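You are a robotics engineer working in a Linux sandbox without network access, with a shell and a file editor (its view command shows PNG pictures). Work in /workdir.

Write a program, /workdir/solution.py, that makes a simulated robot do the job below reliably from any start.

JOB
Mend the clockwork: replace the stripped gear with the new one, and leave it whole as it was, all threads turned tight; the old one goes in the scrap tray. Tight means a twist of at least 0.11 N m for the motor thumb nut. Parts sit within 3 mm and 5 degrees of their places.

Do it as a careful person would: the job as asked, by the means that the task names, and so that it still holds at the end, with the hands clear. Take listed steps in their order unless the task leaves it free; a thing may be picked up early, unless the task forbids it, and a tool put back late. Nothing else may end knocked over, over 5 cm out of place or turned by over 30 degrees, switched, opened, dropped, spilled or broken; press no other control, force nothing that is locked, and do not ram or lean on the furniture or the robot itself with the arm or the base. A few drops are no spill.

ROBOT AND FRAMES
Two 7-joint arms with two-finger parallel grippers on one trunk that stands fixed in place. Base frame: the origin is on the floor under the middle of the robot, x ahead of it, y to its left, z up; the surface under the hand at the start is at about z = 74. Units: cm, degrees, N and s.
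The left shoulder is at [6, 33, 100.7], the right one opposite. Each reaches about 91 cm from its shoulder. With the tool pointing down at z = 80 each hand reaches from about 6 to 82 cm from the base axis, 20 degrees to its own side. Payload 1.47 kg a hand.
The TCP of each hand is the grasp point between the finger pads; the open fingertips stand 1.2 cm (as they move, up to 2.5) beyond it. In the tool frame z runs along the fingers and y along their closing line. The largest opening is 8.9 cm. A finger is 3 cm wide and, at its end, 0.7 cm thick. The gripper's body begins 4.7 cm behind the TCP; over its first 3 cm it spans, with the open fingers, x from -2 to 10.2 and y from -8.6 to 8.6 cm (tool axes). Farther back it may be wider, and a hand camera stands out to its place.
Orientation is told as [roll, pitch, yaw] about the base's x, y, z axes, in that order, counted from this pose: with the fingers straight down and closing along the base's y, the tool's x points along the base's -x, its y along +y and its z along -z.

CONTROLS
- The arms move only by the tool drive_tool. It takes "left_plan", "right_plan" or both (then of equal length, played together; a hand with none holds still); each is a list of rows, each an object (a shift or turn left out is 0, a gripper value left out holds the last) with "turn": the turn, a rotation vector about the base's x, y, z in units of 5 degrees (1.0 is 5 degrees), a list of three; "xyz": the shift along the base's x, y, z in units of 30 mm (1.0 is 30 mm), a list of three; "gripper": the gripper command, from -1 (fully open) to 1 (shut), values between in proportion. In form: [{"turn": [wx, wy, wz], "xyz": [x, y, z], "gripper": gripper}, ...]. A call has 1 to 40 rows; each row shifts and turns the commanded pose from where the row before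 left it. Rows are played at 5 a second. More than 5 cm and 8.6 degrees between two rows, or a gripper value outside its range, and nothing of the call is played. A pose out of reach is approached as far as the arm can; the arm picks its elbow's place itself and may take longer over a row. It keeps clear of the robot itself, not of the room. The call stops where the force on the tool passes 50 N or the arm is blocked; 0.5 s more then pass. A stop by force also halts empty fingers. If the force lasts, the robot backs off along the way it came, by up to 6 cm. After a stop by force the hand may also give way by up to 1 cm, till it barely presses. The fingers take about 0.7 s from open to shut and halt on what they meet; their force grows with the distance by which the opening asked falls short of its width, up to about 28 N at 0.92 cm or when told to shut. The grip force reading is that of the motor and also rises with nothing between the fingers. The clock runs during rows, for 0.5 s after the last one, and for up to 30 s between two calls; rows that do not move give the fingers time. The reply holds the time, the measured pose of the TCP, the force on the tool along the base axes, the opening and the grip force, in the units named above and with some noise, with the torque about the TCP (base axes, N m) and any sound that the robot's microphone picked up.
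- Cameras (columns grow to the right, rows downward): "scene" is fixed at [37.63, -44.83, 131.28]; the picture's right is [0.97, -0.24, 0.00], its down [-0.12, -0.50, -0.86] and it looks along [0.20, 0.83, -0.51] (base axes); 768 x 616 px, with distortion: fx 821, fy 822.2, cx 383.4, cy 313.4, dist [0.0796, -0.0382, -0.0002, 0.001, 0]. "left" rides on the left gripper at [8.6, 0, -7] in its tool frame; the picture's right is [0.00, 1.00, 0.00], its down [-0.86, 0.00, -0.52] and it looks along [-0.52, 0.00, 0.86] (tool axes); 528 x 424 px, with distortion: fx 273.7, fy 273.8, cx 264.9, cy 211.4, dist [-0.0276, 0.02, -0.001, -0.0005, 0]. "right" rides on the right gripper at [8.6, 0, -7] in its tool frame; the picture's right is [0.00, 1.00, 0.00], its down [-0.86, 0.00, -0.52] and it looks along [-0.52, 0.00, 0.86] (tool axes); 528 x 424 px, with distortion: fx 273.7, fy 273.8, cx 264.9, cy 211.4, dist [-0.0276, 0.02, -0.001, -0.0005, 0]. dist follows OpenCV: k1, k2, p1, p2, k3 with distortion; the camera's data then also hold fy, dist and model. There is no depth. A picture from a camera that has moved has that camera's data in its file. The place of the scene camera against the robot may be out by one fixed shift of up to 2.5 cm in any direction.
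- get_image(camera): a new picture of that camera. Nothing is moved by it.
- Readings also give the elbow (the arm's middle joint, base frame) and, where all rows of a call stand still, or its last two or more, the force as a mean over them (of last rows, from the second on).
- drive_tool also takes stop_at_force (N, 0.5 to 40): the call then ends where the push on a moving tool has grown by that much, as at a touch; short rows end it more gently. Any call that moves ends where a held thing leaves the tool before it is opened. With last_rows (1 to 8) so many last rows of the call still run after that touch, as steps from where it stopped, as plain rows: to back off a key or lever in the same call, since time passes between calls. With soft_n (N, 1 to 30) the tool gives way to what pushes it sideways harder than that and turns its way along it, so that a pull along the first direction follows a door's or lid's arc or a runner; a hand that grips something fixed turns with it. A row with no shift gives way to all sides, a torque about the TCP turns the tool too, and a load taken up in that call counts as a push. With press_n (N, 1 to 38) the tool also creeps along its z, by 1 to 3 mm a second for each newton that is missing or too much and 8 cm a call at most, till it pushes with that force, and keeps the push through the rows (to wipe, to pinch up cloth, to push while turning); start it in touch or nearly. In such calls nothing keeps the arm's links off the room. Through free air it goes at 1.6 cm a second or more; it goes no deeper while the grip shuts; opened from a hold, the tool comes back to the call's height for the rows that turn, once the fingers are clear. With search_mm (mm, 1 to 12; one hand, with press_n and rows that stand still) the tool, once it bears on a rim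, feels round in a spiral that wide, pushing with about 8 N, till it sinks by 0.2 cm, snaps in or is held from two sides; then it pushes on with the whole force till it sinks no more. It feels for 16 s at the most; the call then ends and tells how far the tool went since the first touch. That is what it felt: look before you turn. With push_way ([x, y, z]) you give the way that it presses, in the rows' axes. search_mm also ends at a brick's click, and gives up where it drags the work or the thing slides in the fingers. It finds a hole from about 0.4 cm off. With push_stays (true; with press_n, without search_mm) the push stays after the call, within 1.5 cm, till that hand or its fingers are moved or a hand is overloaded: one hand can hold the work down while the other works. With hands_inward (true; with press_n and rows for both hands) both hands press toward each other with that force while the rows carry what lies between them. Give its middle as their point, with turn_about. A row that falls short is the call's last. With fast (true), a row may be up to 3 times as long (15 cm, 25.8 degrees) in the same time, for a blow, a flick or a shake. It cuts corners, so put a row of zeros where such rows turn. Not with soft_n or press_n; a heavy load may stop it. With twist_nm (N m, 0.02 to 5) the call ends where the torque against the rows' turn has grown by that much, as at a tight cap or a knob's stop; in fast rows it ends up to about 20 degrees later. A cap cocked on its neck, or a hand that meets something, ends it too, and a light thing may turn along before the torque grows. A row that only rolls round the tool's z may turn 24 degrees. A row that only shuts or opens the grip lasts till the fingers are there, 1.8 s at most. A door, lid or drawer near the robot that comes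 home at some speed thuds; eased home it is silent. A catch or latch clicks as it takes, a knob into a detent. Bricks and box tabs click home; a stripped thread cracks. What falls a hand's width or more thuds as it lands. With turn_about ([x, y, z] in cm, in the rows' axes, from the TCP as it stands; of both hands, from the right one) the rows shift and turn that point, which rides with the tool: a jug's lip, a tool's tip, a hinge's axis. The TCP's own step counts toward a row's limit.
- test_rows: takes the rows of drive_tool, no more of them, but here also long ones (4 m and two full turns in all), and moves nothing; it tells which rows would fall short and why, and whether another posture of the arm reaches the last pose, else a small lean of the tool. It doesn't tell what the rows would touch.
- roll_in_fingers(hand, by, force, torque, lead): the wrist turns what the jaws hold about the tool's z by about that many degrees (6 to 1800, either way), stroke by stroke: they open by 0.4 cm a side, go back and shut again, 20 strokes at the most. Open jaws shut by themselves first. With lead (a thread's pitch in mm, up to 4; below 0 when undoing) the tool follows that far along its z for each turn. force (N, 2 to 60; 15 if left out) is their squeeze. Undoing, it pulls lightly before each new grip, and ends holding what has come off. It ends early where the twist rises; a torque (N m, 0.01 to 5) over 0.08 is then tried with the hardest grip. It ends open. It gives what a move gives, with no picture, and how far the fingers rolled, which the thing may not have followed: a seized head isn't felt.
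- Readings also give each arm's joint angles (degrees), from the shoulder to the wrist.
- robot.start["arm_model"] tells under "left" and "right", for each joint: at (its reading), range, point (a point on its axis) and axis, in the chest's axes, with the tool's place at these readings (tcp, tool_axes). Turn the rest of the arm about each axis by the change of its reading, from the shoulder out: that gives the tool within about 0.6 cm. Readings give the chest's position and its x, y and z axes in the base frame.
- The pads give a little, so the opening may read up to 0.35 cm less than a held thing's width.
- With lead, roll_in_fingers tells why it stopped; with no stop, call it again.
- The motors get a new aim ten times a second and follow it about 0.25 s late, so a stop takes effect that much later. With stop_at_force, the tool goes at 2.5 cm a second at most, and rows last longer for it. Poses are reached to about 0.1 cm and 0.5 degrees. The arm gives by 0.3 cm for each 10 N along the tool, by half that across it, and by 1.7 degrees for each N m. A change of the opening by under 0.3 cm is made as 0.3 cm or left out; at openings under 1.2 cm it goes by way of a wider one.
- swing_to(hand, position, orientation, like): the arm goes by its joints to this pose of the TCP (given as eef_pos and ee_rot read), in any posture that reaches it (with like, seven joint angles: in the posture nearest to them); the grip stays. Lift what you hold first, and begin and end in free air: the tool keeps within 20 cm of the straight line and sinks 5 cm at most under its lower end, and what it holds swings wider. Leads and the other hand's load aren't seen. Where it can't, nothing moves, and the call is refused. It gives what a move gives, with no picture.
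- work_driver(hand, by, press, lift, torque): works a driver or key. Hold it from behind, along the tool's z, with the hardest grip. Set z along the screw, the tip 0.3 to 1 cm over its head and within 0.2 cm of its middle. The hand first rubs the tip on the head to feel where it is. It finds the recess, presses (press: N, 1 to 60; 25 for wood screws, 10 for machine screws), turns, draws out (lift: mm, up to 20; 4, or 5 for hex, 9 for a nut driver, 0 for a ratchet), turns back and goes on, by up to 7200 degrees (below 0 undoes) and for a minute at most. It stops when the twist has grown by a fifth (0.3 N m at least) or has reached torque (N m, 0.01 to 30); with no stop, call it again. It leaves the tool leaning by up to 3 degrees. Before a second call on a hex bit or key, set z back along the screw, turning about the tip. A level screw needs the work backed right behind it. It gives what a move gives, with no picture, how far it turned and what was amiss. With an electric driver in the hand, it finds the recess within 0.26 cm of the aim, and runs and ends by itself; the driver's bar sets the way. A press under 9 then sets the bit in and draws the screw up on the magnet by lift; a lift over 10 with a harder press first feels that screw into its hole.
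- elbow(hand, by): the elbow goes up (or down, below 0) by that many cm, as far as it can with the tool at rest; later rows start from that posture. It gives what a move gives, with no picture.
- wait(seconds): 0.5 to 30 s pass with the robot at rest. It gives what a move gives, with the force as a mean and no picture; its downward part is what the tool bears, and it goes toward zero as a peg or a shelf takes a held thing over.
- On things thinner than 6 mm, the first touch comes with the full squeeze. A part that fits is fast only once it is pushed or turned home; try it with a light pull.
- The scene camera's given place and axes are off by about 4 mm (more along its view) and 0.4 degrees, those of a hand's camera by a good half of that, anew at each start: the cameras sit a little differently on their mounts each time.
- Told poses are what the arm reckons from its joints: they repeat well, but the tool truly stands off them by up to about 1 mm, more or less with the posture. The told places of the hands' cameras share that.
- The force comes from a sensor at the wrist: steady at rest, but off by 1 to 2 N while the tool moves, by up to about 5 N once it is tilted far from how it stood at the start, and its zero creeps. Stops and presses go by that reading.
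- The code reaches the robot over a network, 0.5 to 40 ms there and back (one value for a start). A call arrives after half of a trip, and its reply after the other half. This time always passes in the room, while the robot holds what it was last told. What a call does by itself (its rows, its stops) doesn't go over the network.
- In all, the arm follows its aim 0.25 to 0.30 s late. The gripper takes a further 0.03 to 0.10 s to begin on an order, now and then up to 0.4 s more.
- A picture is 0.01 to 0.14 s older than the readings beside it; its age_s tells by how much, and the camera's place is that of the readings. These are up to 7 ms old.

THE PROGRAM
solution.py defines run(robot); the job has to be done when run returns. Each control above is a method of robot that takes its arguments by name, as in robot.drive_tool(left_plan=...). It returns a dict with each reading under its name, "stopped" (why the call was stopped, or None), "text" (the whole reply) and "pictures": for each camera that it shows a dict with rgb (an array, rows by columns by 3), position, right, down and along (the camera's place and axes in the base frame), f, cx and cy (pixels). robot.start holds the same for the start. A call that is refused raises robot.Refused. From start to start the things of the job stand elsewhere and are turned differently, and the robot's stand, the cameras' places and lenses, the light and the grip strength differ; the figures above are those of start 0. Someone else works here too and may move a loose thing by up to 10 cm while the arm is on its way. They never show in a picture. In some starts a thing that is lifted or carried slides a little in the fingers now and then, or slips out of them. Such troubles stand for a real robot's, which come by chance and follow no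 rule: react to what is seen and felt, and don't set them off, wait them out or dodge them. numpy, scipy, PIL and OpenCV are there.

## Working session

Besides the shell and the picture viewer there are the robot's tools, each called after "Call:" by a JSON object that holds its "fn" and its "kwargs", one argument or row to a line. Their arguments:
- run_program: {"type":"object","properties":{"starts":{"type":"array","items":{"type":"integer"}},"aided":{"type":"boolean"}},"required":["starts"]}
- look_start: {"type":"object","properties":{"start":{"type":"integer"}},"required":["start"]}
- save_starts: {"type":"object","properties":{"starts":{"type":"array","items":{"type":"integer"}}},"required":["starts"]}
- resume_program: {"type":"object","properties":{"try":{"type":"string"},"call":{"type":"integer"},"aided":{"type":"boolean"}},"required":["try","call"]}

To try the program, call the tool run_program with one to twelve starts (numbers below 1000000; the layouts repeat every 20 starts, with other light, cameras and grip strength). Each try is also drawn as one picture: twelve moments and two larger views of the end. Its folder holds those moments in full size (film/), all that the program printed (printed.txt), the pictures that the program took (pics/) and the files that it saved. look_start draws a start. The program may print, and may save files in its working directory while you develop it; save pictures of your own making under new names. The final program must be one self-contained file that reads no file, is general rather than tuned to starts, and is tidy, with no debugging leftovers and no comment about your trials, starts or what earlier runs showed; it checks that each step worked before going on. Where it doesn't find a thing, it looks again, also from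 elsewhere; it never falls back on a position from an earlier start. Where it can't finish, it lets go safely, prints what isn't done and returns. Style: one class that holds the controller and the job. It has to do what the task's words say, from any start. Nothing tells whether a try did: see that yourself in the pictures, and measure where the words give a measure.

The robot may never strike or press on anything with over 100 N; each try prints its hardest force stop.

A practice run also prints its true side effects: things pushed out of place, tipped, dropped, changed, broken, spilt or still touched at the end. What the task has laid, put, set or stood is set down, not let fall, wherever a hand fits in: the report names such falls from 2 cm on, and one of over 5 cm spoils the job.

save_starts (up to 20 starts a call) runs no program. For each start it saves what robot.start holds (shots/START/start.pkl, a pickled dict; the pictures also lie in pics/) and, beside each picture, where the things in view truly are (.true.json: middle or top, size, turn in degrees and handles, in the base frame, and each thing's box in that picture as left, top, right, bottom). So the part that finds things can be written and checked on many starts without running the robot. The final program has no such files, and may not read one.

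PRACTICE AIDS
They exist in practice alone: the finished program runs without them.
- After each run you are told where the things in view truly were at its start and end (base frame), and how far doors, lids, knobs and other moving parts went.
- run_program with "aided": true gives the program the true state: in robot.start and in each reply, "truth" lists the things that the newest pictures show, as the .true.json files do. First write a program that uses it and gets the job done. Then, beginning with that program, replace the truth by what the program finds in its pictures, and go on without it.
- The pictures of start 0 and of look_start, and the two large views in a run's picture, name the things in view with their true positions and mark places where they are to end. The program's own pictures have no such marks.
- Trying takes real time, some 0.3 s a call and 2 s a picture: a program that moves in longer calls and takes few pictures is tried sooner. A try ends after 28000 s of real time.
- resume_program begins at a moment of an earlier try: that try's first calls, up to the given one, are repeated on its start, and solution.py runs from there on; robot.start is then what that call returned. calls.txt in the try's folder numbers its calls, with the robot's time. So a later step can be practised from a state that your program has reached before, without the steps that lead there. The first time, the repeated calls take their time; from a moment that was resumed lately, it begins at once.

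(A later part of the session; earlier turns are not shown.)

```bash
cd /workdir && sed -n 451,900p core.py
```

```text
        found, rays, span = [], [], round(reach / step)
        for hole in holes:
            i, j = np.round((hole[:2] - own[0, 0, :2]) / step).astype(int) - span
            window = (depth * peaks)[i:i + 2 * span + 1, j:j + 2 * span + 1]
            if window.any():
                i, j = np.array([i, j]) + np.unravel_index(window.argmax(), window.shape)
                shift = [step * (a - c) / min(a - 2 * b + c, -1e-6)
                         for a, b, c in (depth[i - 2:i + 3:2, j], depth[i, j - 2:j + 3:2])]
                ray = axes @ (sheet[i, j] + spin(yaw)[:, :2] @ shift - place)
                found.append(hole)
                rays.append(ray / ray[2])
        return np.reshape(found, (-1, 3)), np.reshape(rays, (-1, 3))

    def misses(self, view, points, rays, mount=None):
        """How far points lie beside their rays."""
        place, axes = self.camera(view, mount)
        local = (points - place) @ axes.T
        return (local - rays * local[:, 2:])[:, :2]

    def fit_holes(self, view, colour, holes, origin, yaw, loose=False):
        """Pose of a perforated sheet as (x, y, z, yaw, two tilts), level at its height unless loose."""
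        fit = np.r_[origin, yaw, 0, 0]
        stiffness = np.array([0, 0, 1, 0, 0.2, 0.2]) * (0.01 if loose else 10)
        for reach in (0.48, 0.2):
            found, rays = self.holes(view, colour, fit[:3], fit[3], holes, 0.2, reach)
            if len(found) < 8:
                return None

            def errors(x, start=fit):
                points = x[:3] + attitude(x[3], np.r_[x[4:], 0]).apply(found)
                return np.r_[self.misses(view, points, rays).ravel(), (x - start) * stiffness]
            solution = least_squares(errors, fit, loss='soft_l1', f_scale=0.03)
            fit = solution.x
        return fit if np.median(np.abs(solution.fun)) < 0.06 else None

    def bore(self, view, part, top, reach):
        """The middle of a round part's top, taken to lie at the height of the guess."""
        _, rays = self.holes(view, part.colour, top, 0, np.zeros((1, 3)), part.bore, reach)
        if len(rays) == 0:
            return None
        place, axes = self.camera(view)
        way = rays[0] @ axes
        return place + way * (top[2] - place[2]) / way[2]

    def spot_motor(self, view, near, radius, angles):
        """The motor's pose from its blue plate in the wooden frame, or None."""
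        def frame(points):
            plate = outside(points - PLATE_MIDDLE, (5.72, 7.62)) < 0
            return shares(plate) - shares(~plate & (outside(points, (6.9, 8.2)) < 0))
        evidence = self.colour(view, 'blue') - self.colour(view, 'wood')
        return self.match([(view, evidence, frame)], np.r_[near[:2], TABLE + PLATE_HEIGHT], radius, 11, angles)

    def measure_motor(self, view):
        """Updates the motor's pose from the holes of its plate; returns whether they were seen."""
        for radius, turn in ((1, 6), (12, 42)):
            score, pose = self.spot_motor(view, self.motor, radius, self.motor[2] + np.arange(-turn, turn + 1, 3))
            if score > 0.3 and np.abs(pose - self.motor).max(initial=0, where=[True, True, False]) < radius - 0.1:
                fit = self.fit_holes(view, 'blue', PLATE_HOLES, point(pose, TABLE + PLATE_HEIGHT), pose[2])
                if fit is not None:
                    self.motor = fit[[0, 1, 3]]
                    return True
        return False

    def spot(self, view, part, near, radius, foot=TABLE, shunned=()):
        """Rough pose of a part by its colour and outline, or None."""
        def body(points):
            stripe = (np.abs(points[..., 1] - STRIPE) < 0.35) & (part == COVER)
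            inside = outside(points, part.half) < 0
            return shares(inside & ~stripe) - 0.2 * shares(inside & stripe) - 0.6 * rim(points)

        def rim(points):
            return shares(np.abs(outside(points, part.half) - 0.85) < 0.35)

        def allowed(spots):
            return np.all([np.linalg.norm(spots[..., :2] - other[:2], axis=2) > 2 for other in shunned], axis=0)
        colour = self.colour(view, part.colour)
        layers = [(view, colour, body)]
        if foot == TABLE:
            layers = [(view, colour * ~self.motor_mask(view), body), (view, 0.5 * view['table'] - 0.5, rim)]
        angles = {COVER: range(-180, 180, 4), TRAY: range(-90, 90, 6)}.get(part, (0,))
        size = np.ceil(np.linalg.norm(part.half) + 1.3)
        score, pose = self.match(layers, np.r_[near[:2], foot + part.bulk], radius, size, angles,
                                 allowed if shunned else None)
        self.note('spot', part.name, round(score, 2), pose.round(2))
        return pose if score > 0.5 else None

    def measure(self, view, part, pose):
        """Exact pose of a thing that stands on the table about at the pose, or None."""
        top = point(pose, TABLE + part.top)
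        if part == COVER:
            fit = self.fit_holes(view, part.colour, COVER_HOLES, top, pose[2])
            return None if fit is None else fit[[0, 1, 3]]
        if part in (TRAY, OLD_GEAR):
            return pose
        top = self.bore(view, part, top, 0.4)
        return None if top is None else np.r_[top[:2], 0]

    # ------------------------------------------------- the map of the table top

    def motor_mask(self, view):
        """The pixels that the motor may cover."""
        mask = np.zeros(view['rgb'].shape[:2], np.uint8)
        for xs, half, heights in (((-7, 7), 8.2, (0, 2)), ((-2, 2), 7.7, (2, PIN_HEIGHT))):
            corners = np.array([point(self.motor, TABLE + z, x, y) for x in xs for y in (-half, half) for z in heights])
            cv2.fillConvexPoly(mask, cv2.convexHull(np.int32(self.pixels(view, corners))), 1)
        return mask > 0

    def hand_mask(self, view):
        """The pixels that the fingers, and what they hold, may cover."""
        rows, columns = np.indices(view['rgb'].shape[:2])
        aside, below = np.abs(columns - view['cx']) / view['f'], (rows - view['cy']) / view['f'] - 0.06
        inner = 0.04 * self.gap
        fingers = (below > 0) & (aside < inner + 0.1 + 1.3 * below) & ((aside > inner - 0.045) | bool(self.held))
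        return fingers | (below > 0.6)

    def map_table(self, view, overwrite):
        """Marks as free the smooth grey that joins the table already known."""
        _, saturation, value = np.moveaxis(view['hsv'], 2, 0)
        slope = np.hypot(*np.gradient(cv2.GaussianBlur(np.log(value), (0, 0), 1.2)))
        hand = view['hand']
        smooth = (cv2.blur(saturation, (3, 3)) < 0.17) & (slope < 0.025) & ~hand
        count, regions = cv2.connectedComponents(np.uint8(smooth), connectivity=4)
        pixels = self.pixels(view, self.cells)
        under = cv2.remap(np.float32(regions), pixels, None, cv2.INTER_NEAREST).astype(int)
        votes, sizes = (np.bincount(labels, minlength=count) for labels in (under[self.free], under.ravel()))
        votes[0] = 0
        chosen = (votes > 0.5 * votes.max()) | (votes > 0.5 * sizes + 20)
        view['table'] = cv2.dilate(np.uint8(chosen[regions]), np.ones((5, 5))) * np.float32(saturation < 0.25)
        if overwrite:
            steep = np.linalg.norm(self.cells - view['position'], axis=2) < 1.25 * (view['position'][2] - TABLE)
            self.free &= ~(steep & (self.sample(view, ~hand & ~self.motor_mask(view), self.cells) > 0.99))
        self.free |= self.sample(view, view['table'], self.cells) > 0.5
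        self.bare |= self.free

    def beyond(self, pose, half):
        """How far each cell of the map lies outside an outline at the pose."""
        return outside((self.cells - point(pose, TABLE)) @ spin(pose[2]), half)

    def solids(self, but):
        """Pose, half sizes, lowest and highest z and whether it is brassy, for all that is known but one part."""
        solids = [(np.r_[point(self.motor, 0, x, y)[:2], self.motor[2]], half, TABLE + low, TABLE + high, brass)
                  for x, y, half, low, high, brass in FIXTURES]
        standing = [(part, *self.seat(part)) for part in self.fitted]
        for part, pose, foot in standing + [(part, pose, TABLE) for part, pose in self.places.items()]:
            if part != but:
                solids += [(pose, half, foot + low, foot + high, part.colour in ('brass', 'brown'))
                           for half, low, high, _ in sections(part)]
        return solids

    def relief(self):
        """Guessed heights of the unknown things on the table; a wide one counts as tall."""
        unknown = ~self.free
        for pose, half in [(self.motor, (7, 8.2))] + [(pose, part.half) for part, pose in self.places.items()]:
            unknown &= self.beyond(pose, half) > 1.2
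        brink = (np.cumsum(self.bare, axis=0) == 0) & self.bare.any(0)
        depth = CELL * cv2.distanceTransform(np.uint8(unknown & ~brink), cv2.DIST_L2, 3)
        heights = np.minimum(unknown * (1 + 4 * depth), 25)
        return cv2.dilate(np.float32(heights), cv2.getStructuringElement(cv2.MORPH_ELLIPSE, (7, 7)))

    @staticmethod
    def cell_of(points):
        """The indices of the map's cells under points."""
        cells = np.round((points[..., :2] - MAP_CENTRE[:2] + MAP_HALF) / CELL).astype(int)
        return tuple(np.moveaxis(np.clip(cells, 0, round(2 * MAP_HALF / CELL)), -1, 0))

    def crowding(self, points, part, margin):
        """How far each set of points, come straight down, would run into the table or anything but the part."""
        depth = np.maximum(TABLE + self.relief()[self.cell_of(points)] - points[..., 2], 0)
        for pose, half, _, top, _ in self.solids(part):
            distance = outside((points - point(pose, 0)) @ spin(pose[2]), half)
            if half == TRAY.half:
                top = np.where(distance < -0.8 - margin, TABLE + TRAY_FLOOR, top)
            depth = np.maximum(depth, np.minimum(margin - distance, top + 0.1 - points[..., 2]))
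        return depth.max(-1) + 3 * depth.mean(-1)

    def roomy_yaw(self, part, pose):
        """The yaw at which the hand has most room at a thing on the table, and how crowded it is then."""
        yaws = pose[2] + WORK_YAW + np.arange(-540, 540, 180 if part == COVER else 15)
        yaws = np.array([yaw for yaw in yaws if WRIST_RANGE[0] < wrist_angle(pose, yaw) < WRIST_RANGE[1]])
        hand = hand_shape(part.width)
        points = self.grasp_point(part, pose) + np.array([hand @ spin(yaw).T for yaw in yaws])
        tight, loose = (self.crowding(points, part, margin) for margin in (0.2, 1.0))
        best = np.argmin(5 * tight + loose + 0.004 * np.abs(yaws - self.work_yaw()))
        return yaws[best], tight[best]

    def parking_place(self, part, points, wrist, shunned):
        """A free place for a part and the hand, given as points and the wrist's place over the part's middle."""
        wish = point(self.motor, TABLE, *part.shelf)
        spots = wish + grid(22, 36, 1).reshape(-1, 3)
        reach = [np.linalg.norm((spots + offset)[:, :2] - SHOULDER, axis=1) for offset in (0, wrist)]
        spots = spots[(np.min(reach, 0) > 25) & (np.max(reach, 0) < UPRIGHT_REACH - 3) & self.free[self.cell_of(spots)]]
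        cost = 20 * self.crowding(spots[:, None] + points, part, 1.5) + np.linalg.norm(spots - wish, axis=1)
        cost += np.maximum(wish[0] - spots[:, 0], 0)
        for other in shunned:
            cost += 100 * (np.linalg.norm(spots - other, axis=1) < 6)
        return spots[cost.argmin()]

    # ---------------------------------------------------------- finding things

    def work_yaw(self):
        """The yaw at which the jaws close across the motor's row of axles."""
        return wrap(self.motor[2] + WORK_YAW + 130, 180) - 130

    @staticmethod
    def grasp_point(part, pose, foot=TABLE):
        return point(pose, foot + part.grasp, 0, COVER_GRIP * (part == COVER))

    def seat(self, part):
        """The part's pose on the motor and the height of its foot."""
        return np.r_[point(self.motor, 0, 0, part.seat[0])[:2], self.motor[2]], TABLE + part.seat[1]

    def find_motor(self):
        for x, y in OVERLOOKS:
            goal = np.array([x, y, SURVEY])
            self.swing(goal, WORK_YAW)
            self.move(goal, WORK_YAW)
            view = self.look()
            score, pose = self.spot_motor(view, goal, 30, range(-180, 180, 6))
            self.note('motor', round(score, 2), pose)
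            if score > 0.6:
                self.motor = pose
                return view
        raise self.Setback('the motor was not found')

    def calibrate(self):
        """Looks at the motor from all round, and works out how the camera sits on the hand."""
        views, sightings = [], []
        for x, y, yaw in CALIBRATION_POSES:
            self.travel(self.motor_point(x, y, TRAVEL + 2), yaw)
            views.append(self.look())
            if self.measure_motor(views[-1]):
                for colour, holes, height in (('blue', PLATE_HOLES, PLATE_HEIGHT),
                                              ('yellow', COVER_HOLES, COVER.seat[1] + COVER.top)):
                    found, rays = self.holes(views[-1], colour, point(self.motor, TABLE + height), self.motor[2],
                                             holes, 0.2, 0.35)
                    sightings.append((views[-1], found + (TABLE + height) * UP, rays))

        def errors(x):
            misses = [self.misses(view, point(x[6:], 0) + found @ spin(x[8]).T, rays, x[:6]).ravel()
                      for view, found, rays in sightings]
            return np.concatenate(misses + [0.8 * x[:6]])
        if len(sightings) < 2 * len(CALIBRATION_POSES) - 2:
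            raise self.Setback('the motor was not seen from all sides')
        solution = least_squares(errors, np.r_[np.zeros(6), self.motor], loss='soft_l1', f_scale=0.1)
        self.note('calibration', solution.x.round(3), np.std(solution.fun).round(3))
        if np.std(solution.fun) > 0.08:
            raise self.Setback('the views of the motor disagree')
        self.mount, self.motor = solution.x[:6], solution.x[6:]
        return views

    def motor_point(self, x, y, height):
        """A point beside the motor, by the base's axes."""
        return np.array([self.motor[0] + x, self.motor[1] + y, height])

    def survey(self):
        """Finds the motor, calibrates the camera, maps the table and spots the tray and the new gear."""
        views = [self.find_motor()] + self.calibrate()
        self.free = np.abs(self.beyond(self.motor, (7, 8.2)) - 2) < 0.6
        for view in views[::-1]:
            self.map_table(view, overwrite=False)
        for x, y, yaw in LOOKOUTS[:2]:
            self.travel(self.motor_point(x, y, SURVEY), yaw)
            views.append(self.look(overwrite=False))
        for part in (TRAY, NEW_GEAR):
            for view in views[::-1]:
                pose = self.spot(view, part, self.motor, 40)
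                if pose is not None:
                    self.places[part] = pose
                    break

    def find(self, part):
        """Hovers over a thing on the table and returns its exact pose; searches if it is not where it was."""
        shunned, carried = [], self.held or (OLD_GEAR if part == TRAY else part)
        for lookout in (None, *LOOKOUTS):
            pose = self.places.get(part)
            if lookout is not None:
                self.travel(self.motor_point(*lookout[:2], SURVEY), lookout[2])
                pose = self.spot(self.look(overwrite=False), part, self.motor, 40, shunned=shunned)
            for _ in range(4):
                if pose is None:
                    break
                self.places[part] = pose
                self.travel(np.r_[self.grasp_point(part, pose)[:2], TRAVEL], self.roomy_yaw(carried, pose)[0],
                            None if self.held else carried.width + SLACK)
                view = self.look()
                seen = self.spot(view, part, pose, 14, shunned=shunned)
                exact = None if seen is None else self.measure(view, part, seen)
                if seen is not None and np.linalg.norm(seen[:2] - pose[:2]) < 2.5:
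                    if exact is not None:
                        self.places[part] = exact
                        return exact
                    shunned.append(seen)
                    break
                pose = seen if exact is None else exact
        if part != TRAY:
            self.lose(part, self.places.get(part, self.motor))
        raise self.Setback(f'the {part.name} was not found standing on the table')

    def approach(self, part, yaw=None, gap=None):
        """Hovers over a part's seat with the motor freshly measured; returns the picture."""
        for _ in range(4):
            goal = np.r_[self.grasp_point(part, self.seat(part)[0])[:2], TRAVEL]
            self.travel(goal, self.work_yaw() if yaw is None else yaw, gap)
            view = self.look()
            if not self.measure_motor(view):
                self.travel(self.motor_point(-4, 0, SURVEY), WORK_YAW)
                score, pose = self.spot_motor(self.look(overwrite=False), self.motor, 20, range(-180, 180, 4))
                self.motor = pose if score > 0.4 else self.motor
            elif np.linalg.norm(self.grasp_point(part, self.seat(part)[0])[:2] - goal[:2]) < 1:
                return view
        raise self.Setback('the motor could not be measured')

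    def seated(self, view, part):
        """Whether the picture shows the part in its seat."""
        pose, foot = self.seat(part)
        top = point(pose, foot + part.top)
        if part == COVER:
            fit = self.fit_holes(view, part.colour, COVER_HOLES, top, pose[2], loose=True)
            self.note('cover fit', None if fit is None else (fit - np.r_[top, pose[2], 0, 0]).round(2))
            return fit is not None and np.all(np.abs(fit - np.r_[top, pose[2], 0, 0]) < [0.2, 0.2, 0.2, 2, 1.5, 1.5])
        seen = self.spot(view, part, pose, 1, foot)
        return seen is not None and np.linalg.norm(seen[:2] - pose[:2]) < 0.35

    def held_pose(self):
        """The pose of the part that the upright hand holds, going by the grip."""
        middle = self.position + spin(self.yaw) @ self.grip.middle
        return np.r_[middle[:2], yaw_and_tilt(about('z', self.yaw) * self.grip.turn, 0)[0]]

    def in_hand(self, view):
        """The held part's pose and the height of its foot, or None if it does not sit as it was gripped."""
        part, pose = self.held, self.held_pose()
        top, yaw = point(pose, self.position[2] + self.grip.middle[2] - part.bulk + part.top), pose[2]
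        if part == COVER:
            fit = self.fit_holes(view, part.colour, COVER_HOLES, top, yaw, loose=True)
            self.note('in hand', None if fit is None else (fit - np.r_[top, yaw, 0, 0]).round(2))
            if fit is None or np.abs(fit[4:]).max() > 1.5 or abs(fit[2] - top[2]) > 0.25:
                return None
            return fit[[0, 1, 3]], fit[2] - part.top
        seen = self.bore(view, part, top, 0.3)
        self.note('in hand', None if seen is None else (seen - top).round(2))
        if seen is None or np.linalg.norm(seen - top) > 0.13:
            return None
        return np.r_[seen[:2], self.motor[2]], top[2] - part.top

    # ---------------------------------------------------------- handling parts

    def lose(self, part, near):
        """Notes that it is no longer known how a part lies."""
        self.fitted.discard(part)
        self.places.pop(part, None)
        self.astray[part] = np.array(near[:2])

    def grasp(self, part, pose, foot):
        """Comes down round an upright part and shuts the jaws on it."""
        goal = self.grasp_point(part, pose, foot)
        self.move(np.r_[goal[:2], min(self.aim[2], foot + part.top + 3.8)], gap=part.width + SLACK)
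        if self.lower(goal, 6, step=0.25) > 0.2:
            self.lose(part, pose)
            raise self.Setback(f'the fingers met something on their way to the {part.name}')
        middle = (point(pose, foot + part.bulk) - self.position) @ spin(self.yaw)
        turn = about('z', 90 if wrap(pose[2] - self.yaw) > 0 else -90)
        self.close_on(part, Grip(part.width, middle * [1, 0, 1], turn))

    def close_on(self, part, grip):
        self.set_jaws(grip.width - SLACK)
        if abs(self.gap - grip.width) > 0.3:
            gap = self.gap
            self.lose(part, self.position)
            self.set_jaws(max(gap, grip.width) + SLACK)
            raise self.Setback(f'the jaws shut to {gap} cm on the {part.name}')
        self.held, self.grip = part, grip

    def let_go(self):
        """Opens the jaws and draws back."""
        self.held = None
        self.set_jaws(self.grip.width + SLACK)
        self.lift(self.aim[2] + 2, step=1)
        self.lift(max(TRAVEL, self.aim[2]))

    def draw_up(self, height):
        """Lifts the held part slowly; puts it back and returns False if it drags something along."""
        start, rest = self.aim[2], self.force[2]
        for goal in (start + 0.3, start + 0.8, height):
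            self.lift(max(goal, self.aim[2]), step=0.3)
            if rest - self.force[2] > 2.0:
                self.lift(start, step=0.3)
                return False
        self.fitted.discard(self.held)
        return True

    def take_seated(self, part, yaw=None):
        """Grasps a part where it sits on the motor."""
        view = self.approach(part, yaw, part.width + SLACK)
        pose, foot = self.seat(part)
        if not self.seated(view, part) and not self.setbacks:
            self.lose(part, pose)
            raise self.Setback(f'the {part.name} is not seen in its seat')
        self.grasp(part, pose, foot)

    def lift_off(self, part):
        """Draws a part straight up off its axle or studs."""
        self.take_seated(part)
        if not self.draw_up(TABLE + (PIN_HEIGHT if part == COVER else AXLE_HEIGHT) + part.grasp + 0.4):
            self.let_go()
            raise self.Setback(f'the {part.name} sticks')

    def stroke_yaws(self, nut):
        """The yaws between which the wrist works a nut, the lower one first."""
        middle = bearing(self.seat(nut)[0]) - 180 + 10
        return middle - STROKE / 2, middle + STROKE / 2

    def regrip(self, yaw, height):
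        """Lets go of a nut on its thread and takes it again at another yaw."""
        nut, self.held = self.held, None
        rise = {'xyz': [0, 0, (height - self.aim[2]) / 3]}
        self.aim[2] = height
        self.roll(yaw - self.yaw, before=[jaws(nut.width + 0.75)], after=[rise, STILL])
        self.close_on(nut, self.grip)

    def unscrew(self, nut):
        """Turns a nut off its stud and lifts it."""
        low, high = self.stroke_yaws(nut)
        self.take_seated(nut, low)
        for stroke in range(1, 19):
            self.roll(high - low)
            rise = stroke * STROKE_LEAD
            if rise > THREAD_LENGTH and self.draw_up(TABLE + PIN_HEIGHT + nut.grasp + 0.4):
                return
            self.regrip(low, self.seat(nut)[1] + nut.grasp + min(rise, THREAD_LENGTH))
        self.let_go()
        raise self.Setback(f'the {nut.name} does not come off')

    def handy(self, part, pose):
        """Whether the upright hand can take a part that stands at the pose."""
        return np.linalg.norm(pose[:2] - SHOULDER) < UPRIGHT_REACH and self.roomy_yaw(part, pose)[1] < 0.15

    def pick_up(self, part):
        """Takes a part that stands on the table."""
        pose = self.find(part)
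        if not self.setbacks and not self.handy(part, pose):
            self.lose(part, pose)
            raise self.Setback(f'the {part.name} stands in an awkward place')
        self.travel(np.r_[self.grasp_point(part, pose)[:2], TRAVEL], self.roomy_yaw(part, pose)[0])
        self.grasp(part, pose, TABLE)
        self.free |= self.beyond(self.places.pop(part), part.half) < 1.5
        self.lift(self.aim[2] + 1.5, step=0.5)

    def load(self, rotation):
        """Points on the held part and on the hand, from the part's middle, with the hand so rotated."""
        part = self.grip.turn.apply(hull(self.held))
```

```bash
cd /workdir && sed -n 901,1320p core.py
```

```text
        return rotation.apply(np.vstack([part, hand_shape(self.grip.width) - self.grip.middle]))

    def set_down(self, spot, floor):
        """Lowers the held part at a spot till it touches; returns how far above the floor that is."""
        rotation = attitude(self.yaw, self.lean)
        goal = np.r_[spot[:2], floor - self.load(rotation)[:, 2].min()] - rotation.apply(self.grip.middle)
        self.move(np.r_[goal[:2], self.aim[2]])
        self.move(goal + 2.6 * UP)
        early = self.lower(goal - 0.5 * UP, 3, step=0.2) - 0.5
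        self.note('set down', round(early, 2))
        return early

    def lay_down(self, pitch=0):
        """Puts the held part on a free place of the table, with the hand at that pitch."""
        part, yaw, tried, earlier = self.held, self.work_yaw(), [], np.inf
        tilt = pitch * spin(yaw)[:, 1]
        rotation = attitude(yaw, tilt)
        points = self.load(rotation)
        for _ in range(4):
            spot = self.parking_place(part, points - points[:, 2].min() * UP, WRIST * rotation.apply(UP), tried)
            self.travel(np.r_[(spot - rotation.apply(self.grip.middle))[:2], TRAVEL], yaw)
            if pitch:
                self.lean = tilt
                self.move(self.aim[:3])
            early = self.set_down(spot, TABLE)
            if early < 0.85 or abs(early - earlier) < 0.15:
                if part in self.astray:
                    self.astray[part] = spot[:2]
                else:
                    self.places[part] = self.held_pose()
                self.let_go()
                return
            tried.append(spot)
            earlier = early
        raise self.Setback(f'no place was found for the {part.name}')

    def scrap(self):
        """Stands the held gear in the tray."""
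        if self.set_down(self.find(TRAY), TABLE + TRAY_FLOOR) > 1.2:
            raise self.Setback('the floor of the tray was not felt')
        self.places[self.held] = self.held_pose()
        self.let_go()

    def offer(self):
        """Lowers the held part over its axle or studs, into its seat or onto the start of its thread."""
        part = self.held
        yaw = self.work_yaw()
        if part == COVER:
            yaw = wrap(self.yaw + self.motor[2] - self.held_pose()[2] + 200) - 200
        self.approach(part, yaw)
        hover = TABLE + (AXLE_HEIGHT if part in (GOVERNOR, NEW_GEAR) else PIN_HEIGHT) + part.grasp + 0.9
        self.move(np.r_[self.grasp_point(part, self.seat(part)[0])[:2], hover], yaw)
        view = self.look()
        found = self.in_hand(view)
        if found is None:
            self.lay_down()
            raise self.Setback(f'the {part.name} has shifted in the fingers')
        if not self.measure_motor(view):
            raise self.Setback('the motor could not be measured')
        (pose, foot), (seat, seat_foot) = found, self.seat(part)
        turn = wrap(seat[2] - pose[2])
        goal = point(seat, seat_foot) + spin(turn) @ (self.position - point(pose, foot))
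        self.move(np.r_[goal[:2], hover - 0.6], self.yaw + turn)
        self.note('offer', part.name, goal.round(2), (self.position - goal).round(2), round(turn, 2))
        rest = THREAD_LENGTH * (part in NUTS)
        self.lower(goal + (rest - 0.15) * UP, 4)
        self.note('short', round(self.position[2] - goal[2] - rest, 2), self.force)
        if self.position[2] - goal[2] > rest + 0.25:
            self.lift(hover, step=0.4)
            self.lay_down()
            raise self.Setback(f'the {part.name} does not go into its seat')
        self.fitted.add(part)

    def run_down(self):
        """Turns the held nut down its thread till it bears on something; returns by how much."""
        nut = self.held
        low, high = self.stroke_yaws(nut)
        seated_height = self.seat(nut)[1] + nut.grasp
        rise, turned = self.position[2] - seated_height, 0
        while turned < 10 * 360:
            start = self.yaw
            stopped = self.roll(low - start, 24 if turned < 5 * 360 and not self.setbacks else 12, twist_nm=0.09)
            turned += start - self.yaw
            if stopped:
                twists = [self.twist]
                for _ in range(2):
                    self.roll(-4)
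                    twists.append(self.twist)
                self.note('stop at', round(turned), twists)
                if max(twists) > 0.07:
                    return turned
            if self.yaw < low + 15:
                self.regrip(high, seated_height + max(rise - turned / STROKE * STROKE_LEAD, 0))
        if self.draw_up(TABLE + PIN_HEIGHT + nut.grasp + 0.4):
            self.lay_down()
        raise self.Setback(f'the {nut.name} does not take its thread')

    def tighten(self):
        """Turns the held nut on in small steps till it is tight, and lets go of it."""
        nut, most, motor_yaw = self.held, 0.0, self.motor[2]
        self.regrip(self.stroke_yaws(nut)[1], self.seat(nut)[1] + nut.grasp)
        for step in range(1, 55):
            self.roll(-4)
            most = max(most, self.twist)
            if most >= TIGHT:
                break
            if step % 6 == 0 and self.measure_motor(self.look()) and abs(self.motor[2] - motor_yaw) > 5:
                break
        self.note('tight', most, step)
        self.let_go()
        if most < TIGHT_ENOUGH:
            raise self.Setback(f'the {nut.name} took only {most} N m')

    # ------------------------------------------------- parts that have fallen

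    def circle(self, part, site):
        """Looks at a site from all sides that have room; returns the views, with the evidence for the part."""
        yaws = [bearing(site) - 180 + angle for angle in (135, 55, -25, -105)]
        if abs(self.yaw - yaws[-1]) < abs(self.yaw - yaws[0]):
            yaws.reverse()
        views = []
        for yaw in yaws:
            goal = point(np.r_[site, yaw], TRAVEL, -2)
            if self.crowding(goal + hand_shape(FULL_GAP - SLACK) @ spin(yaw).T, part, 0.5) < 0.1:
                self.travel(goal, yaw, FULL_GAP)
                view = self.look(overwrite=False)
                views.append(dict(view, evidence=self.evidence(view, part)))
        return views

    def evidence(self, view, part):
        """1 where a picture has the part's colour, -1 where not, 0 on the hand and on other brassy things."""
        image = (2 * self.colour(view, part.colour) - 1) * ~view['hand']
        for pose, half, low, high, brassy in self.solids(part):
            if brassy:
                corners = point(pose, 0) + prism((half[0] + 0.15,), low - 0.1, high + 0.1)
                cv2.fillConvexPoly(image, cv2.convexHull(np.int32(self.pixels(view, corners))), 0)
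        return image

    def scan(self, views, part, site, shunned):
        """Where the views best agree on a blob of the part's colour and size: the score and the point."""
        def blob(points):
            distance = outside(points, part.half[:1])
            return (shares(distance < 0) - shares(np.abs(distance - 0.85) < 0.35)) / len(views)

        def allowed(spots):
            apart = [np.linalg.norm(spots[..., :2] - other[:2], axis=2) > 1.5 for other in shunned]
            return np.all([room[self.cell_of(spots)] > 0, *apart], axis=0)
        room = self.bare | (self.beyond(self.motor, (7, 8.2)) < 1)
        for other, pose in self.places.items():
            room |= self.beyond(pose, other.half) < 1
        room = cv2.dilate(np.uint8(room), np.ones((5, 5)))
        layers = [(view, np.maximum(view['evidence'], 0), blob) for view in views]
        heights = TABLE + np.arange(0.7, 9, 0.7)
        results = [self.match(layers, np.r_[site, z], 20, 4, allowed=allowed) for z in heights]
        best = int(np.argmax([score for score, _ in results]))
        return results[best][0], np.r_[results[best][1][:2], heights[best]]

    def fit_outline(self, views, part, guess):
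        """Fits the part's outline to the views: how well it agrees, its bulk's middle and its rotation."""
        size, shapes = part.half[-1], pieces(part)
        span = 2 * size + 1.2
        step, patches = span / 64, []
        for view in views:
            place = self.camera(view)[0]
            distance = np.linalg.norm(guess - place)
            axes = Rotation.align_vectors([guess - place], [UP])[0].as_matrix()
            sheet = (guess + grid(span, span, step) @ axes.T).transpose(1, 0, 2)
            patches.append((place, axes, distance, self.sample(view, view['evidence'], sheet)))

        def overlap(middle, turn):
            placed = [(middle + corners @ turn.T, int(coloured)) for corners, coloured in shapes]
            total = area = 0
            for place, axes, distance, evidence in patches:
                painted = np.zeros(evidence.shape, np.uint8)
                for corners, coloured in placed[::1 if turn[:, 2] @ (place - middle) > 0 else -1]:
                    local = (corners - place) @ axes
                    outline = np.int32(16 * (64 + local[:, :2] * distance / local[:, 2:] / step))
                    cv2.fillConvexPoly(painted, cv2.convexHull(outline), coloured, shift=4)
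                total += evidence[painted > 0].sum()
                area += np.abs(evidence[painted > 0]).sum()
            return total, total / max(area, 1)

        def refine(middle, turn):
            best = overlap(middle, turn)
            for stride in 0.4 * 0.5 ** np.arange(6):
                moves = [(size * way[:3], Rotation.from_rotvec(way[3:]).as_matrix())
                         for way in stride * np.vstack([np.eye(6), -np.eye(6)])]
                before = None
                while best != before:
                    before = best
                    for shift, twist in moves:
                        trial = overlap(middle + turn @ shift, turn @ twist)
                        if trial > best:
                            best, middle, turn = trial, middle + turn @ shift, turn @ twist
            return best, middle, Rotation.from_matrix(turn)
        starts = [(heading, 0) for heading in range(0, 360, 30)] if part == COVER else (
            [(0, 0), (0, 180)] + [(heading + tilt, tilt) for tilt in (45, 90, 135) for heading in range(0, 360, 60)])
        fits = [refine(guess, about('ZY', start).as_matrix()) for start in starts]
        (_, agreement), middle, turn = max(fits, key=lambda fit: fit[0])
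        self.note('fits', [(round(f[0][0]), round(np.degrees(np.arccos(np.clip(f[2].apply(UP)[2], -1, 1))))) for f in sorted(fits, key=lambda fit: -fit[0][0])[:9]])
        return agreement, middle, turn

    def locate(self, part):
        """Searches for a part that may lie anyhow; returns its bulk's middle and its rotation."""
        shunned = []
        for site in [self.astray[part]] + [self.motor[:2] + offset for offset in SEARCH_SITES]:
            views = self.circle(part, site)
            if any(self.measure_motor(view) for view in views):
                views = [dict(view, evidence=self.evidence(view, part)) for view in views]
            for _ in range(3 if len(views) > 1 else 0):
                score, guess = self.scan(views, part, site, shunned)
                self.note('scan', round(score, 2), guess)
                if score < 0.08:
                    break
                if np.linalg.norm(guess[:2] - site) > 5 + 4 * (part == COVER):
                    site = guess[:2]
                    views = self.circle(part, site) or views
                    continue
                agreement, middle, turn = self.fit_outline(views, part, guess)
                self.note('outline', round(agreement, 2), middle, turn.apply(UP))
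                if agreement > 0.4:
                    return middle, turn
                shunned.append(guess)
        raise self.Setback(f'the {part.name} was not found')

    def plan_grip(self, part, middle, turn):
        """A way to take a lying part that lets the hand turn it farthest toward upright as it sets it down.

        Returns the hand's rotation at the part, the grip, and the hand's pitch for setting it down.
        """
        width = 2 * part.half[0]
        hand, body, tip = hand_shape(width), hull(part), fingertip(width)
        holds = np.array([[x, 0, depth - tip] for x in np.linspace(-1.1, 1.1, 12) for depth in np.arange(0.35, 1.2, 0.1)])
        shallow = 2 * np.maximum(0.7 - tip - holds[:, 2], 0) ** 2 + 0.15 * holds[:, 0] ** 2
        if part == COVER:
            frames = [turn * about('z', angle) for angle in (-90, 90)]
        else:
            x, y, z = turn.apply(UP)
            turn = about('ZY', np.degrees([np.arctan2(y, x), np.arctan2(np.hypot(x, y), z)]))
            frames = [turn * about('z', angle) for angle in range(0, 360, 15)]
            frames = [frame for frame in frames if abs(frame.apply([0, 1, 0])[2]) < 0.27]
        plans = []
        for frame in frames:
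            for angle in range(-180, 180, 5):
                rotation = frame * about('y', -angle)
                yaw, tilt = yaw_and_tilt(rotation, bearing(middle) - 160)
                lean = 27 + 25 * (part == COVER)
                if np.linalg.norm(tilt) > lean or not WRIST_RANGE[0] < wrist_angle(middle, yaw) < WRIST_RANGE[1]:
                    continue
                in_hand = rotation.inv() * turn
                reach = np.linalg.norm((middle + WRIST * rotation.apply(UP))[:2] - SHOULDER)
                lows = [(about('y', pitch).apply(hand)[:, 2].min() - about('y', pitch).apply(holds)[:, 2]
                         - (about('y', pitch) * in_hand).apply(body)[:, 2].min()) for pitch in PITCHES]
                costs = 0.02 * np.abs(wrap(angle + PITCHES))[:, None] + 4 * np.maximum(0.05 - np.array(lows), 0)
                costs += shallow + max(reach - UPRIGHT_REACH, 0) + 0.002 * (np.abs(PITCHES)[:, None] + np.linalg.norm(tilt))
                plans.append((rotation, in_hand, costs))
        points = np.array([middle + rotation.apply(hand) - rotation.apply(holds)[:, None] for rotation, _, _ in plans])
        costs = np.array([costs for _, _, costs in plans]) + 8 * self.crowding(points - 0.12 * UP, part, 0.15)[:, None]
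        costs += 0.25 * max(self.setbacks - 1, 0) * np.random.default_rng(self.setbacks).random((len(plans), 1, 1))
        best, pitch, hold = np.unravel_index(costs.argmin(), costs.shape)
        rotation, in_hand, _ = plans[best]
        self.note('plan', round(costs.min(), 2), yaw_and_tilt(rotation, -180), holds[hold] + tip * UP, PITCHES[pitch], (about('y', PITCHES[pitch]) * in_hand).apply(UP))
        return rotation, Grip(width, holds[hold], in_hand), PITCHES[pitch]

    def turn_up(self, part, middle, turn):
        """Takes a lying part and sets it down on a free place, as nearly upright as one grip allows."""
        rotation, grip, pitch = self.plan_grip(part, middle, turn)
        goal = middle - rotation.apply(grip.middle)
        yaw, tilt = yaw_and_tilt(rotation, bearing(middle) - 160)
        self.travel(np.r_[goal[:2], TRAVEL], yaw, grip.width + SLACK)
        self.lean = tilt
        self.move(np.r_[goal[:2], TRAVEL])
        if self.lower(goal, 5, step=0.4) > 0.3:
            raise self.Setback(f'the fingers met something on their way to the {part.name}')
        self.close_on(part, grip)
        if not self.draw_up(min(goal[2] + 3, TRAVEL)):
            self.let_go()
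            raise self.Setback(f'the {part.name} is caught')
        self.lay_down(pitch)

    def recover(self, part):
        """Gets a part that is astray to stand upright on the table, unless it is in its seat."""
        if self.held:
            self.lay_down()
        for _ in range(8):
            middle, turn = self.locate(part)
            yaw, tilt = yaw_and_tilt(turn, 0)
            pose, foot = np.r_[middle[:2], yaw * (part == COVER)], middle[2] - part.bulk
            seat, seat_foot = self.seat(part)
            upright = np.linalg.norm(tilt) < (4 if part == COVER else 15)
            if (upright and np.linalg.norm(pose[:2] - seat[:2]) < 0.4 and (part != COVER or abs(wrap(yaw - seat[2])) < 5)
                    and foot - seat_foot < 0.3 + THREAD_LENGTH * (part in NUTS)):
                self.fitted.add(part)
            elif upright and foot < TABLE + 0.25 and self.handy(part, pose):
                self.places[part] = pose
            else:
                self.astray[part] = middle[:2]
                self.turn_up(part, middle, turn)
                continue
            del self.astray[part]
            return
        raise self.Setback(f'the {part.name} could not be stood up')

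    # ------------------------------------------------------------------ the job

    def remove(self, part):
        """Takes a part off the motor and parks it; the stripped gear goes into the tray."""
        if part in NUTS and part in self.fitted:
            self.unscrew(part)
        elif part in self.fitted:
            self.lift_off(part)
        if part == OLD_GEAR:
            if not self.held:
                self.pick_up(part)
            self.scrap()
        elif self.held:
            self.lay_down()

    def fit(self, part):
        """Puts a gear, the governor or the cover into its seat."""
        if part in self.fitted:
            return
        if not self.held:
            self.pick_up(part)
        self.offer()
        self.let_go()
        self.check_seat(part)

    def check_seat(self, part):
        if not self.seated(self.approach(part), part):
            self.lose(part, self.seat(part)[0])
            raise self.Setback(f'the {part.name} is not seen in its seat')

    def screw_on(self, nut):
        """Sets a nut on its stud and turns it tight."""
        fresh = nut not in self.fitted
        if fresh:
            if not self.held:
                self.pick_up(nut)
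            self.offer()
        else:
            self.take_seated(nut)
        if self.run_down() < 4 * 360 and fresh:
            self.let_go()
            self.remove(nut)
            raise self.Setback(f'the {nut.name} jammed before it was down')
        self.tighten()
        self.check_seat(nut)

    def check_tray(self, gear):
        """Sees to it that the gear is in the tray at the end."""
        if self.setbacks:
            self.remove(gear)
        tray = self.find(TRAY)
        if self.spot(self.view, gear, tray, 3.5, TABLE + TRAY_FLOOR) is None:
            self.lose(gear, tray)
            raise self.Setback(f'the {gear.name} is not seen in the tray')

    def back_off(self):
        """Brings the hand up out of the work after a setback."""
        if self.held in self.fitted:
            self.let_go()
        elif not self.held and self.grip and self.gap < self.grip.width + 0.5:
            self.set_jaws(self.grip.width + SLACK)
        self.lift(max(TRAVEL, self.aim[2]), step=1)
        self.tuck_elbow()

    def attempt(self, step, *arguments):
        """Does a step, and again after each setback; returns whether it worked."""
        for self.setbacks in range(8):
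            try:
                if self.setbacks:
                    self.back_off()
                for part in list(self.astray):
                    self.recover(part)
                step(*arguments)
                return True
            except (self.Setback, self.robot.Refused) as setback:
                print(setback)
                self.note('SETBACK', setback)
        return False

    def withdraw(self):
        """Puts down what the hand still holds, and takes it clear of the work."""
        try:
            self.back_off()
            if self.held:
                self.lay_down()
            self.lift(TRAVEL + 8)
        except (self.Setback, self.robot.Refused) as setback:
            print(setback)

    def run(self):
        self.park_right_arm()
        steps = [('find the motor', self.survey)]
        steps += [(f'take off the {part.name}', self.remove, part) for part in (*NUTS, COVER, GOVERNOR, OLD_GEAR)]
        steps += [(f'fit the {part.name}', self.fit, part) for part in (NEW_GEAR, GOVERNOR, COVER)]
        steps += [(f'tighten the {nut.name}', self.screw_on, nut) for nut in NUTS]
        steps += [('see the stripped gear in the tray', self.check_tray, OLD_GEAR)]
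        while steps and self.attempt(*steps[0][1:]):
            steps.pop(0)
        self.withdraw()
        print('Not done: ' + '; '.join(step[0] for step in steps) if steps else 'The clockwork is mended.')


def run(robot):
    Mender(robot).run()
```

```bash
cd /workdir && cat mk.py dev/tail.py t5.py dev/e1.py pm.py crop.py; ls runs dev
```

```text
import sys,pickle,base64,zlib,numpy as np
# mk.py exp.py state.pkl : solution = core + tail + restore + exp
src=open('core.py').read()+open('dev/tail.py').read()
if len(sys.argv)>2:
    o=pickle.load(open(sys.argv[2],'rb'))
    d=dict(mount=list(map(float,o['mount'])),motor=list(map(float,o['motor'])),places={k:list(map(float,v)) for k,v in o['places'].items()},free=base64.b64encode(zlib.compress(o['free'].tobytes())).decode())
    src+='''
import base64 as _b, zlib as _z
_S=%r
_P={p.name:p for p in (NUT_A,NUT_B,COVER,GOVERNOR,NEW_GEAR,OLD_GEAR,TRAY)}
def restore(m):
    m.mount=np.array(_S['mount']); m.motor=np.array(_S['motor']); m.places={_P[k]:np.array(v) for k,v in _S['places'].items()}
    m.free=np.unpackbits(np.frombuffer(_z.decompress(_b.b64decode(_S['free'])),np.uint8))[:m.free.size].reshape(m.free.shape)>0
    m.aim=m.measured_aim(-180)
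'''%d
if len(sys.argv)>1: src+=open(sys.argv[1]).read()
open('solution.py','w').write(src)


import pickle as _pk, traceback as _tb, inspect as _in
class _Proxy:
    def __init__(s, r): s.r = r; s.start = r.start; s.Refused = r.Refused; s.n = 0; s.k = 0; s.f = open('log.txt', 'w', buffering=1); s.m = None
    def who(s): return '/'.join([f.function for f in _in.stack(0)[2:9] if f.function not in ('drive', 'look', 'attempt', 'run', 'call', '<module>')][:3])
    def __getattr__(s, name):
        def call(**k):
            o = getattr(s.r, name)(**k); s.k += 1
            if name == 'get_image':
                s.n += 1; m = s.m
                d = dict(o, state={a: b for a, b in m.state.items() if a not in ('pictures', 'truth')}, mount=m.mount, motor=m.motor, held=m.held and m.held.name, aim=m.aim.copy(), free=np.packbits(m.free), places={p.name: v for p, v in m.places.items()})
                _pk.dump(d, open('%03d_%s.pkl' % (s.n, s.who().replace('/', '-')), 'wb'))
                print('#%d PIC %d %s' % (s.k, s.n, s.who()), file=s.f)
            else:
                print('#%d %s %.1f' % (s.k, s.who(), o['clock']), o['left_eef_pos'], o['left_ee_rot'], 'F', o['left_ft_force'], 'T', o['left_ft_torque'][2], 'g', o['left_finger_gap'], o['left_finger_force'], 'el', round(o['left_elbow'][1]), 'j7', round(o['left_joint angles'][6]), (o['stopped'] or '')[:170], o.get('heard', ''), file=s.f)
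            return o
        return call
class _Dev(Mender):
    def note(s, *w): print('   >', *w, file=s.robot.f)
def run(robot):
    np.set_printoptions(precision=3, suppress=True, linewidth=200)
    p = _Proxy(robot); m = p.m = _Dev(p)
    try: MAIN(m)
    except Exception: _tb.print_exc(file=p.f); print(_tb.format_exc()[-600:])
def MAIN(m): m.run()
import pickle,glob,numpy as np,cv2,sys,time
import core
from core import *
np.set_printoptions(precision=2,suppress=True,linewidth=200)
L=lambda f: pickle.load(open(f,'rb'))
class R: pass
P={p.name:p for p in (NUT_A,NUT_B,COVER,GOVERNOR,NEW_GEAR,OLD_GEAR,TRAY)}
def load(f):
    o=L(f); r=R(); r.start=o['state']; m=Mender(r); m.mount=o['mount']; m.motor=o['motor']; m.aim=o['aim']; m.held=P.get(o['held'])
    m.free=np.unpackbits(o['free'])[:m.free.size].reshape(m.free.shape)>0; m.places={P[k]:v for k,v in o['places'].items()}
    v=m.develop(o['pictures']['left'])
    if m.mount.any(): m.map_table(v,False)
    return o,m,v
if __name__=='__main__':
  for f in sorted(glob.glob('runs/011*/*_offer-[fs]*.pkl')):
    o,m,v=load(f); part=m.held
    if part==COVER: continue
    top=m.position+[0,0,part.top-part.grasp]
    out=[]
    for w in ((1,0,-1),(1,0,0),(0,1,0),(0,0,1),(1,1,1)):
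        step=.04; own=grid(1.2,1.2,step); im=m.sample(v,v['rgb']@w,top+own)
        d=np.linalg.norm(grid(part.bore+.3,part.bore+.3,step),axis=2)
        disc,rim=d<=part.bore,np.abs(d-part.bore-.21)<.07
        around=np.maximum(cv2.filter2D(im,-1,shares(rim)),8); depth=1-cv2.filter2D(im,-1,shares(disc))/around
        c=depth[22:39,22:39]; i,j=np.unravel_index(c.argmax(),c.shape)
        out.append('%.2f(%+d%+d)'%(c.max(),i-8,j-8))
    print(f[9:28],part.name[:12],*out)
def tr(m,name,near):
    ts=[t for t in m.robot.r.get_image(camera='left')['truth'] if name in t['name'] and 'centre' in t]
    return min(ts,key=lambda t:np.linalg.norm(np.array(t['centre'][:2])-near[:2])) if ts else None
def MAIN(m):
    restore(m); m.aim=m.measured_aim(-90)
    m.places[NEW_GEAR]=np.array([60.7,35.4,0])
    for part,yaw in ((NEW_GEAR,-270),(GOVERNOR,-270),(NUT_A,-270)):
        p=m.places[part]
        m.travel(np.r_[p[:2],TRAVEL],yaw,8.9)
        cam=spin(yaw)@[-1,0,0]
        m.lean=30*np.cross(UP,cam)
        m.move(np.r_[p[:2],TRAVEL]); m.move(np.r_[p[:2],TABLE+3.0],step=1,stop_at_force=5); m.look(False)
        m.lift(TRAVEL); m.lean=LEVEL; m.move(m.aim[:3])
    m.travel(np.array([47,-5,105.]),-193,2.0)
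    m.lean=31*np.array([-0.97,0.24,0])
    for yaw,gap in ((-193,2.0),(-103,2.0),(-103,4.9)):
        m.move(np.array([47,-5,100.]),yaw,gap); m.set_jaws(gap); m.robot.get_image(camera='scene')
    m.lean=LEVEL; m.move(np.array([50,5,100.]),-90)
    for part,name in ((GOVERNOR,'governor'),(NUT_A,'thumb nut'),(NEW_GEAR,'new gear'),(NUT_B,'thumb nut')):
        for h in (3,5,7,9):
            m.pick_up(part); here=m.position
            m.lift(TABLE+part.grasp+h); m.held=None; m.set_jaws(part.opening); m.robot.wait(seconds=2); m.lift(TRAVEL)
            t=tr(m,name,here); print(part.name,h,here.round(1),t and (t['centre'],t['tilt']))
            if t is None: break
            m.places[part]=np.r_[t['centre'][:2],0]
            if t['tilt']>5:
                for yaw in (-90,-180,-270):
                    m.travel(np.r_[t['centre'][:2],TRAVEL],yaw,8.9); m.look(False)
                break
import sys,pickle,cv2,numpy as np
# pm.py out ncols scale files...
out,nc,sc=sys.argv[1],int(sys.argv[2]),float(sys.argv[3]); ims=[]
for f in sys.argv[4:]:
    o=pickle.load(open(f,'rb')); p=list(o['pictures'].values())[0]
    im=cv2.resize(np.ascontiguousarray(p['rgb'][...,::-1]),None,fx=sc,fy=sc,interpolation=cv2.INTER_CUBIC if sc>1 else cv2.INTER_AREA)
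    cv2.putText(im,'/'.join(f.split('/')[-2:])[4:-4],(4,14),0,0.45,(0,0,255),1); ims.append(im)
while len(ims)%nc: ims.append(ims[0]*0)
cv2.imwrite(out,np.vstack([np.hstack(ims[i:i+nc]) for i in range(0,len(ims),nc)]))
import sys,pickle,cv2,numpy as np
# crop.py out ncols scale x0 y0 x1 y1 files
out,nc,sc=sys.argv[1],int(sys.argv[2]),float(sys.argv[3]); x0,y0,x1,y1=map(int,sys.argv[4:8]); ims=[]
for f in sys.argv[8:]:
    o=pickle.load(open(f,'rb')); p=list(o['pictures'].values())[0]
    im=cv2.resize(np.ascontiguousarray(p['rgb'][y0:y1,x0:x1,::-1]),None,fx=sc,fy=sc,interpolation=cv2.INTER_CUBIC)
    cv2.putText(im,'/'.join(f.split('/')[-2:])[4:20],(4,14),0,0.45,(0,0,255),1); ims.append(im)
while len(ims)%nc: ims.append(ims[0]*0)
cv2.imwrite(out,np.vstack([np.hstack(ims[i:i+nc]) for i in range(0,len(ims),nc)]))
dev:
e1.py
tail.py

runs:
002_start1
003_start1
004_start1
005_start1
006_start0
006_start2
006_start4
007_start4
008_start0
008_start1
008_start16
008_start2
008_start4
008_start9
009_start2
010_start2
011_start10
011_start18
011_start3
011_start9
012_start20
012_start21
012_start22
012_start24
012_start25
012_start26
012_start27
012_start28
012_start29
012_start31
012_start32
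012_start33
013_start20
014_start20
```

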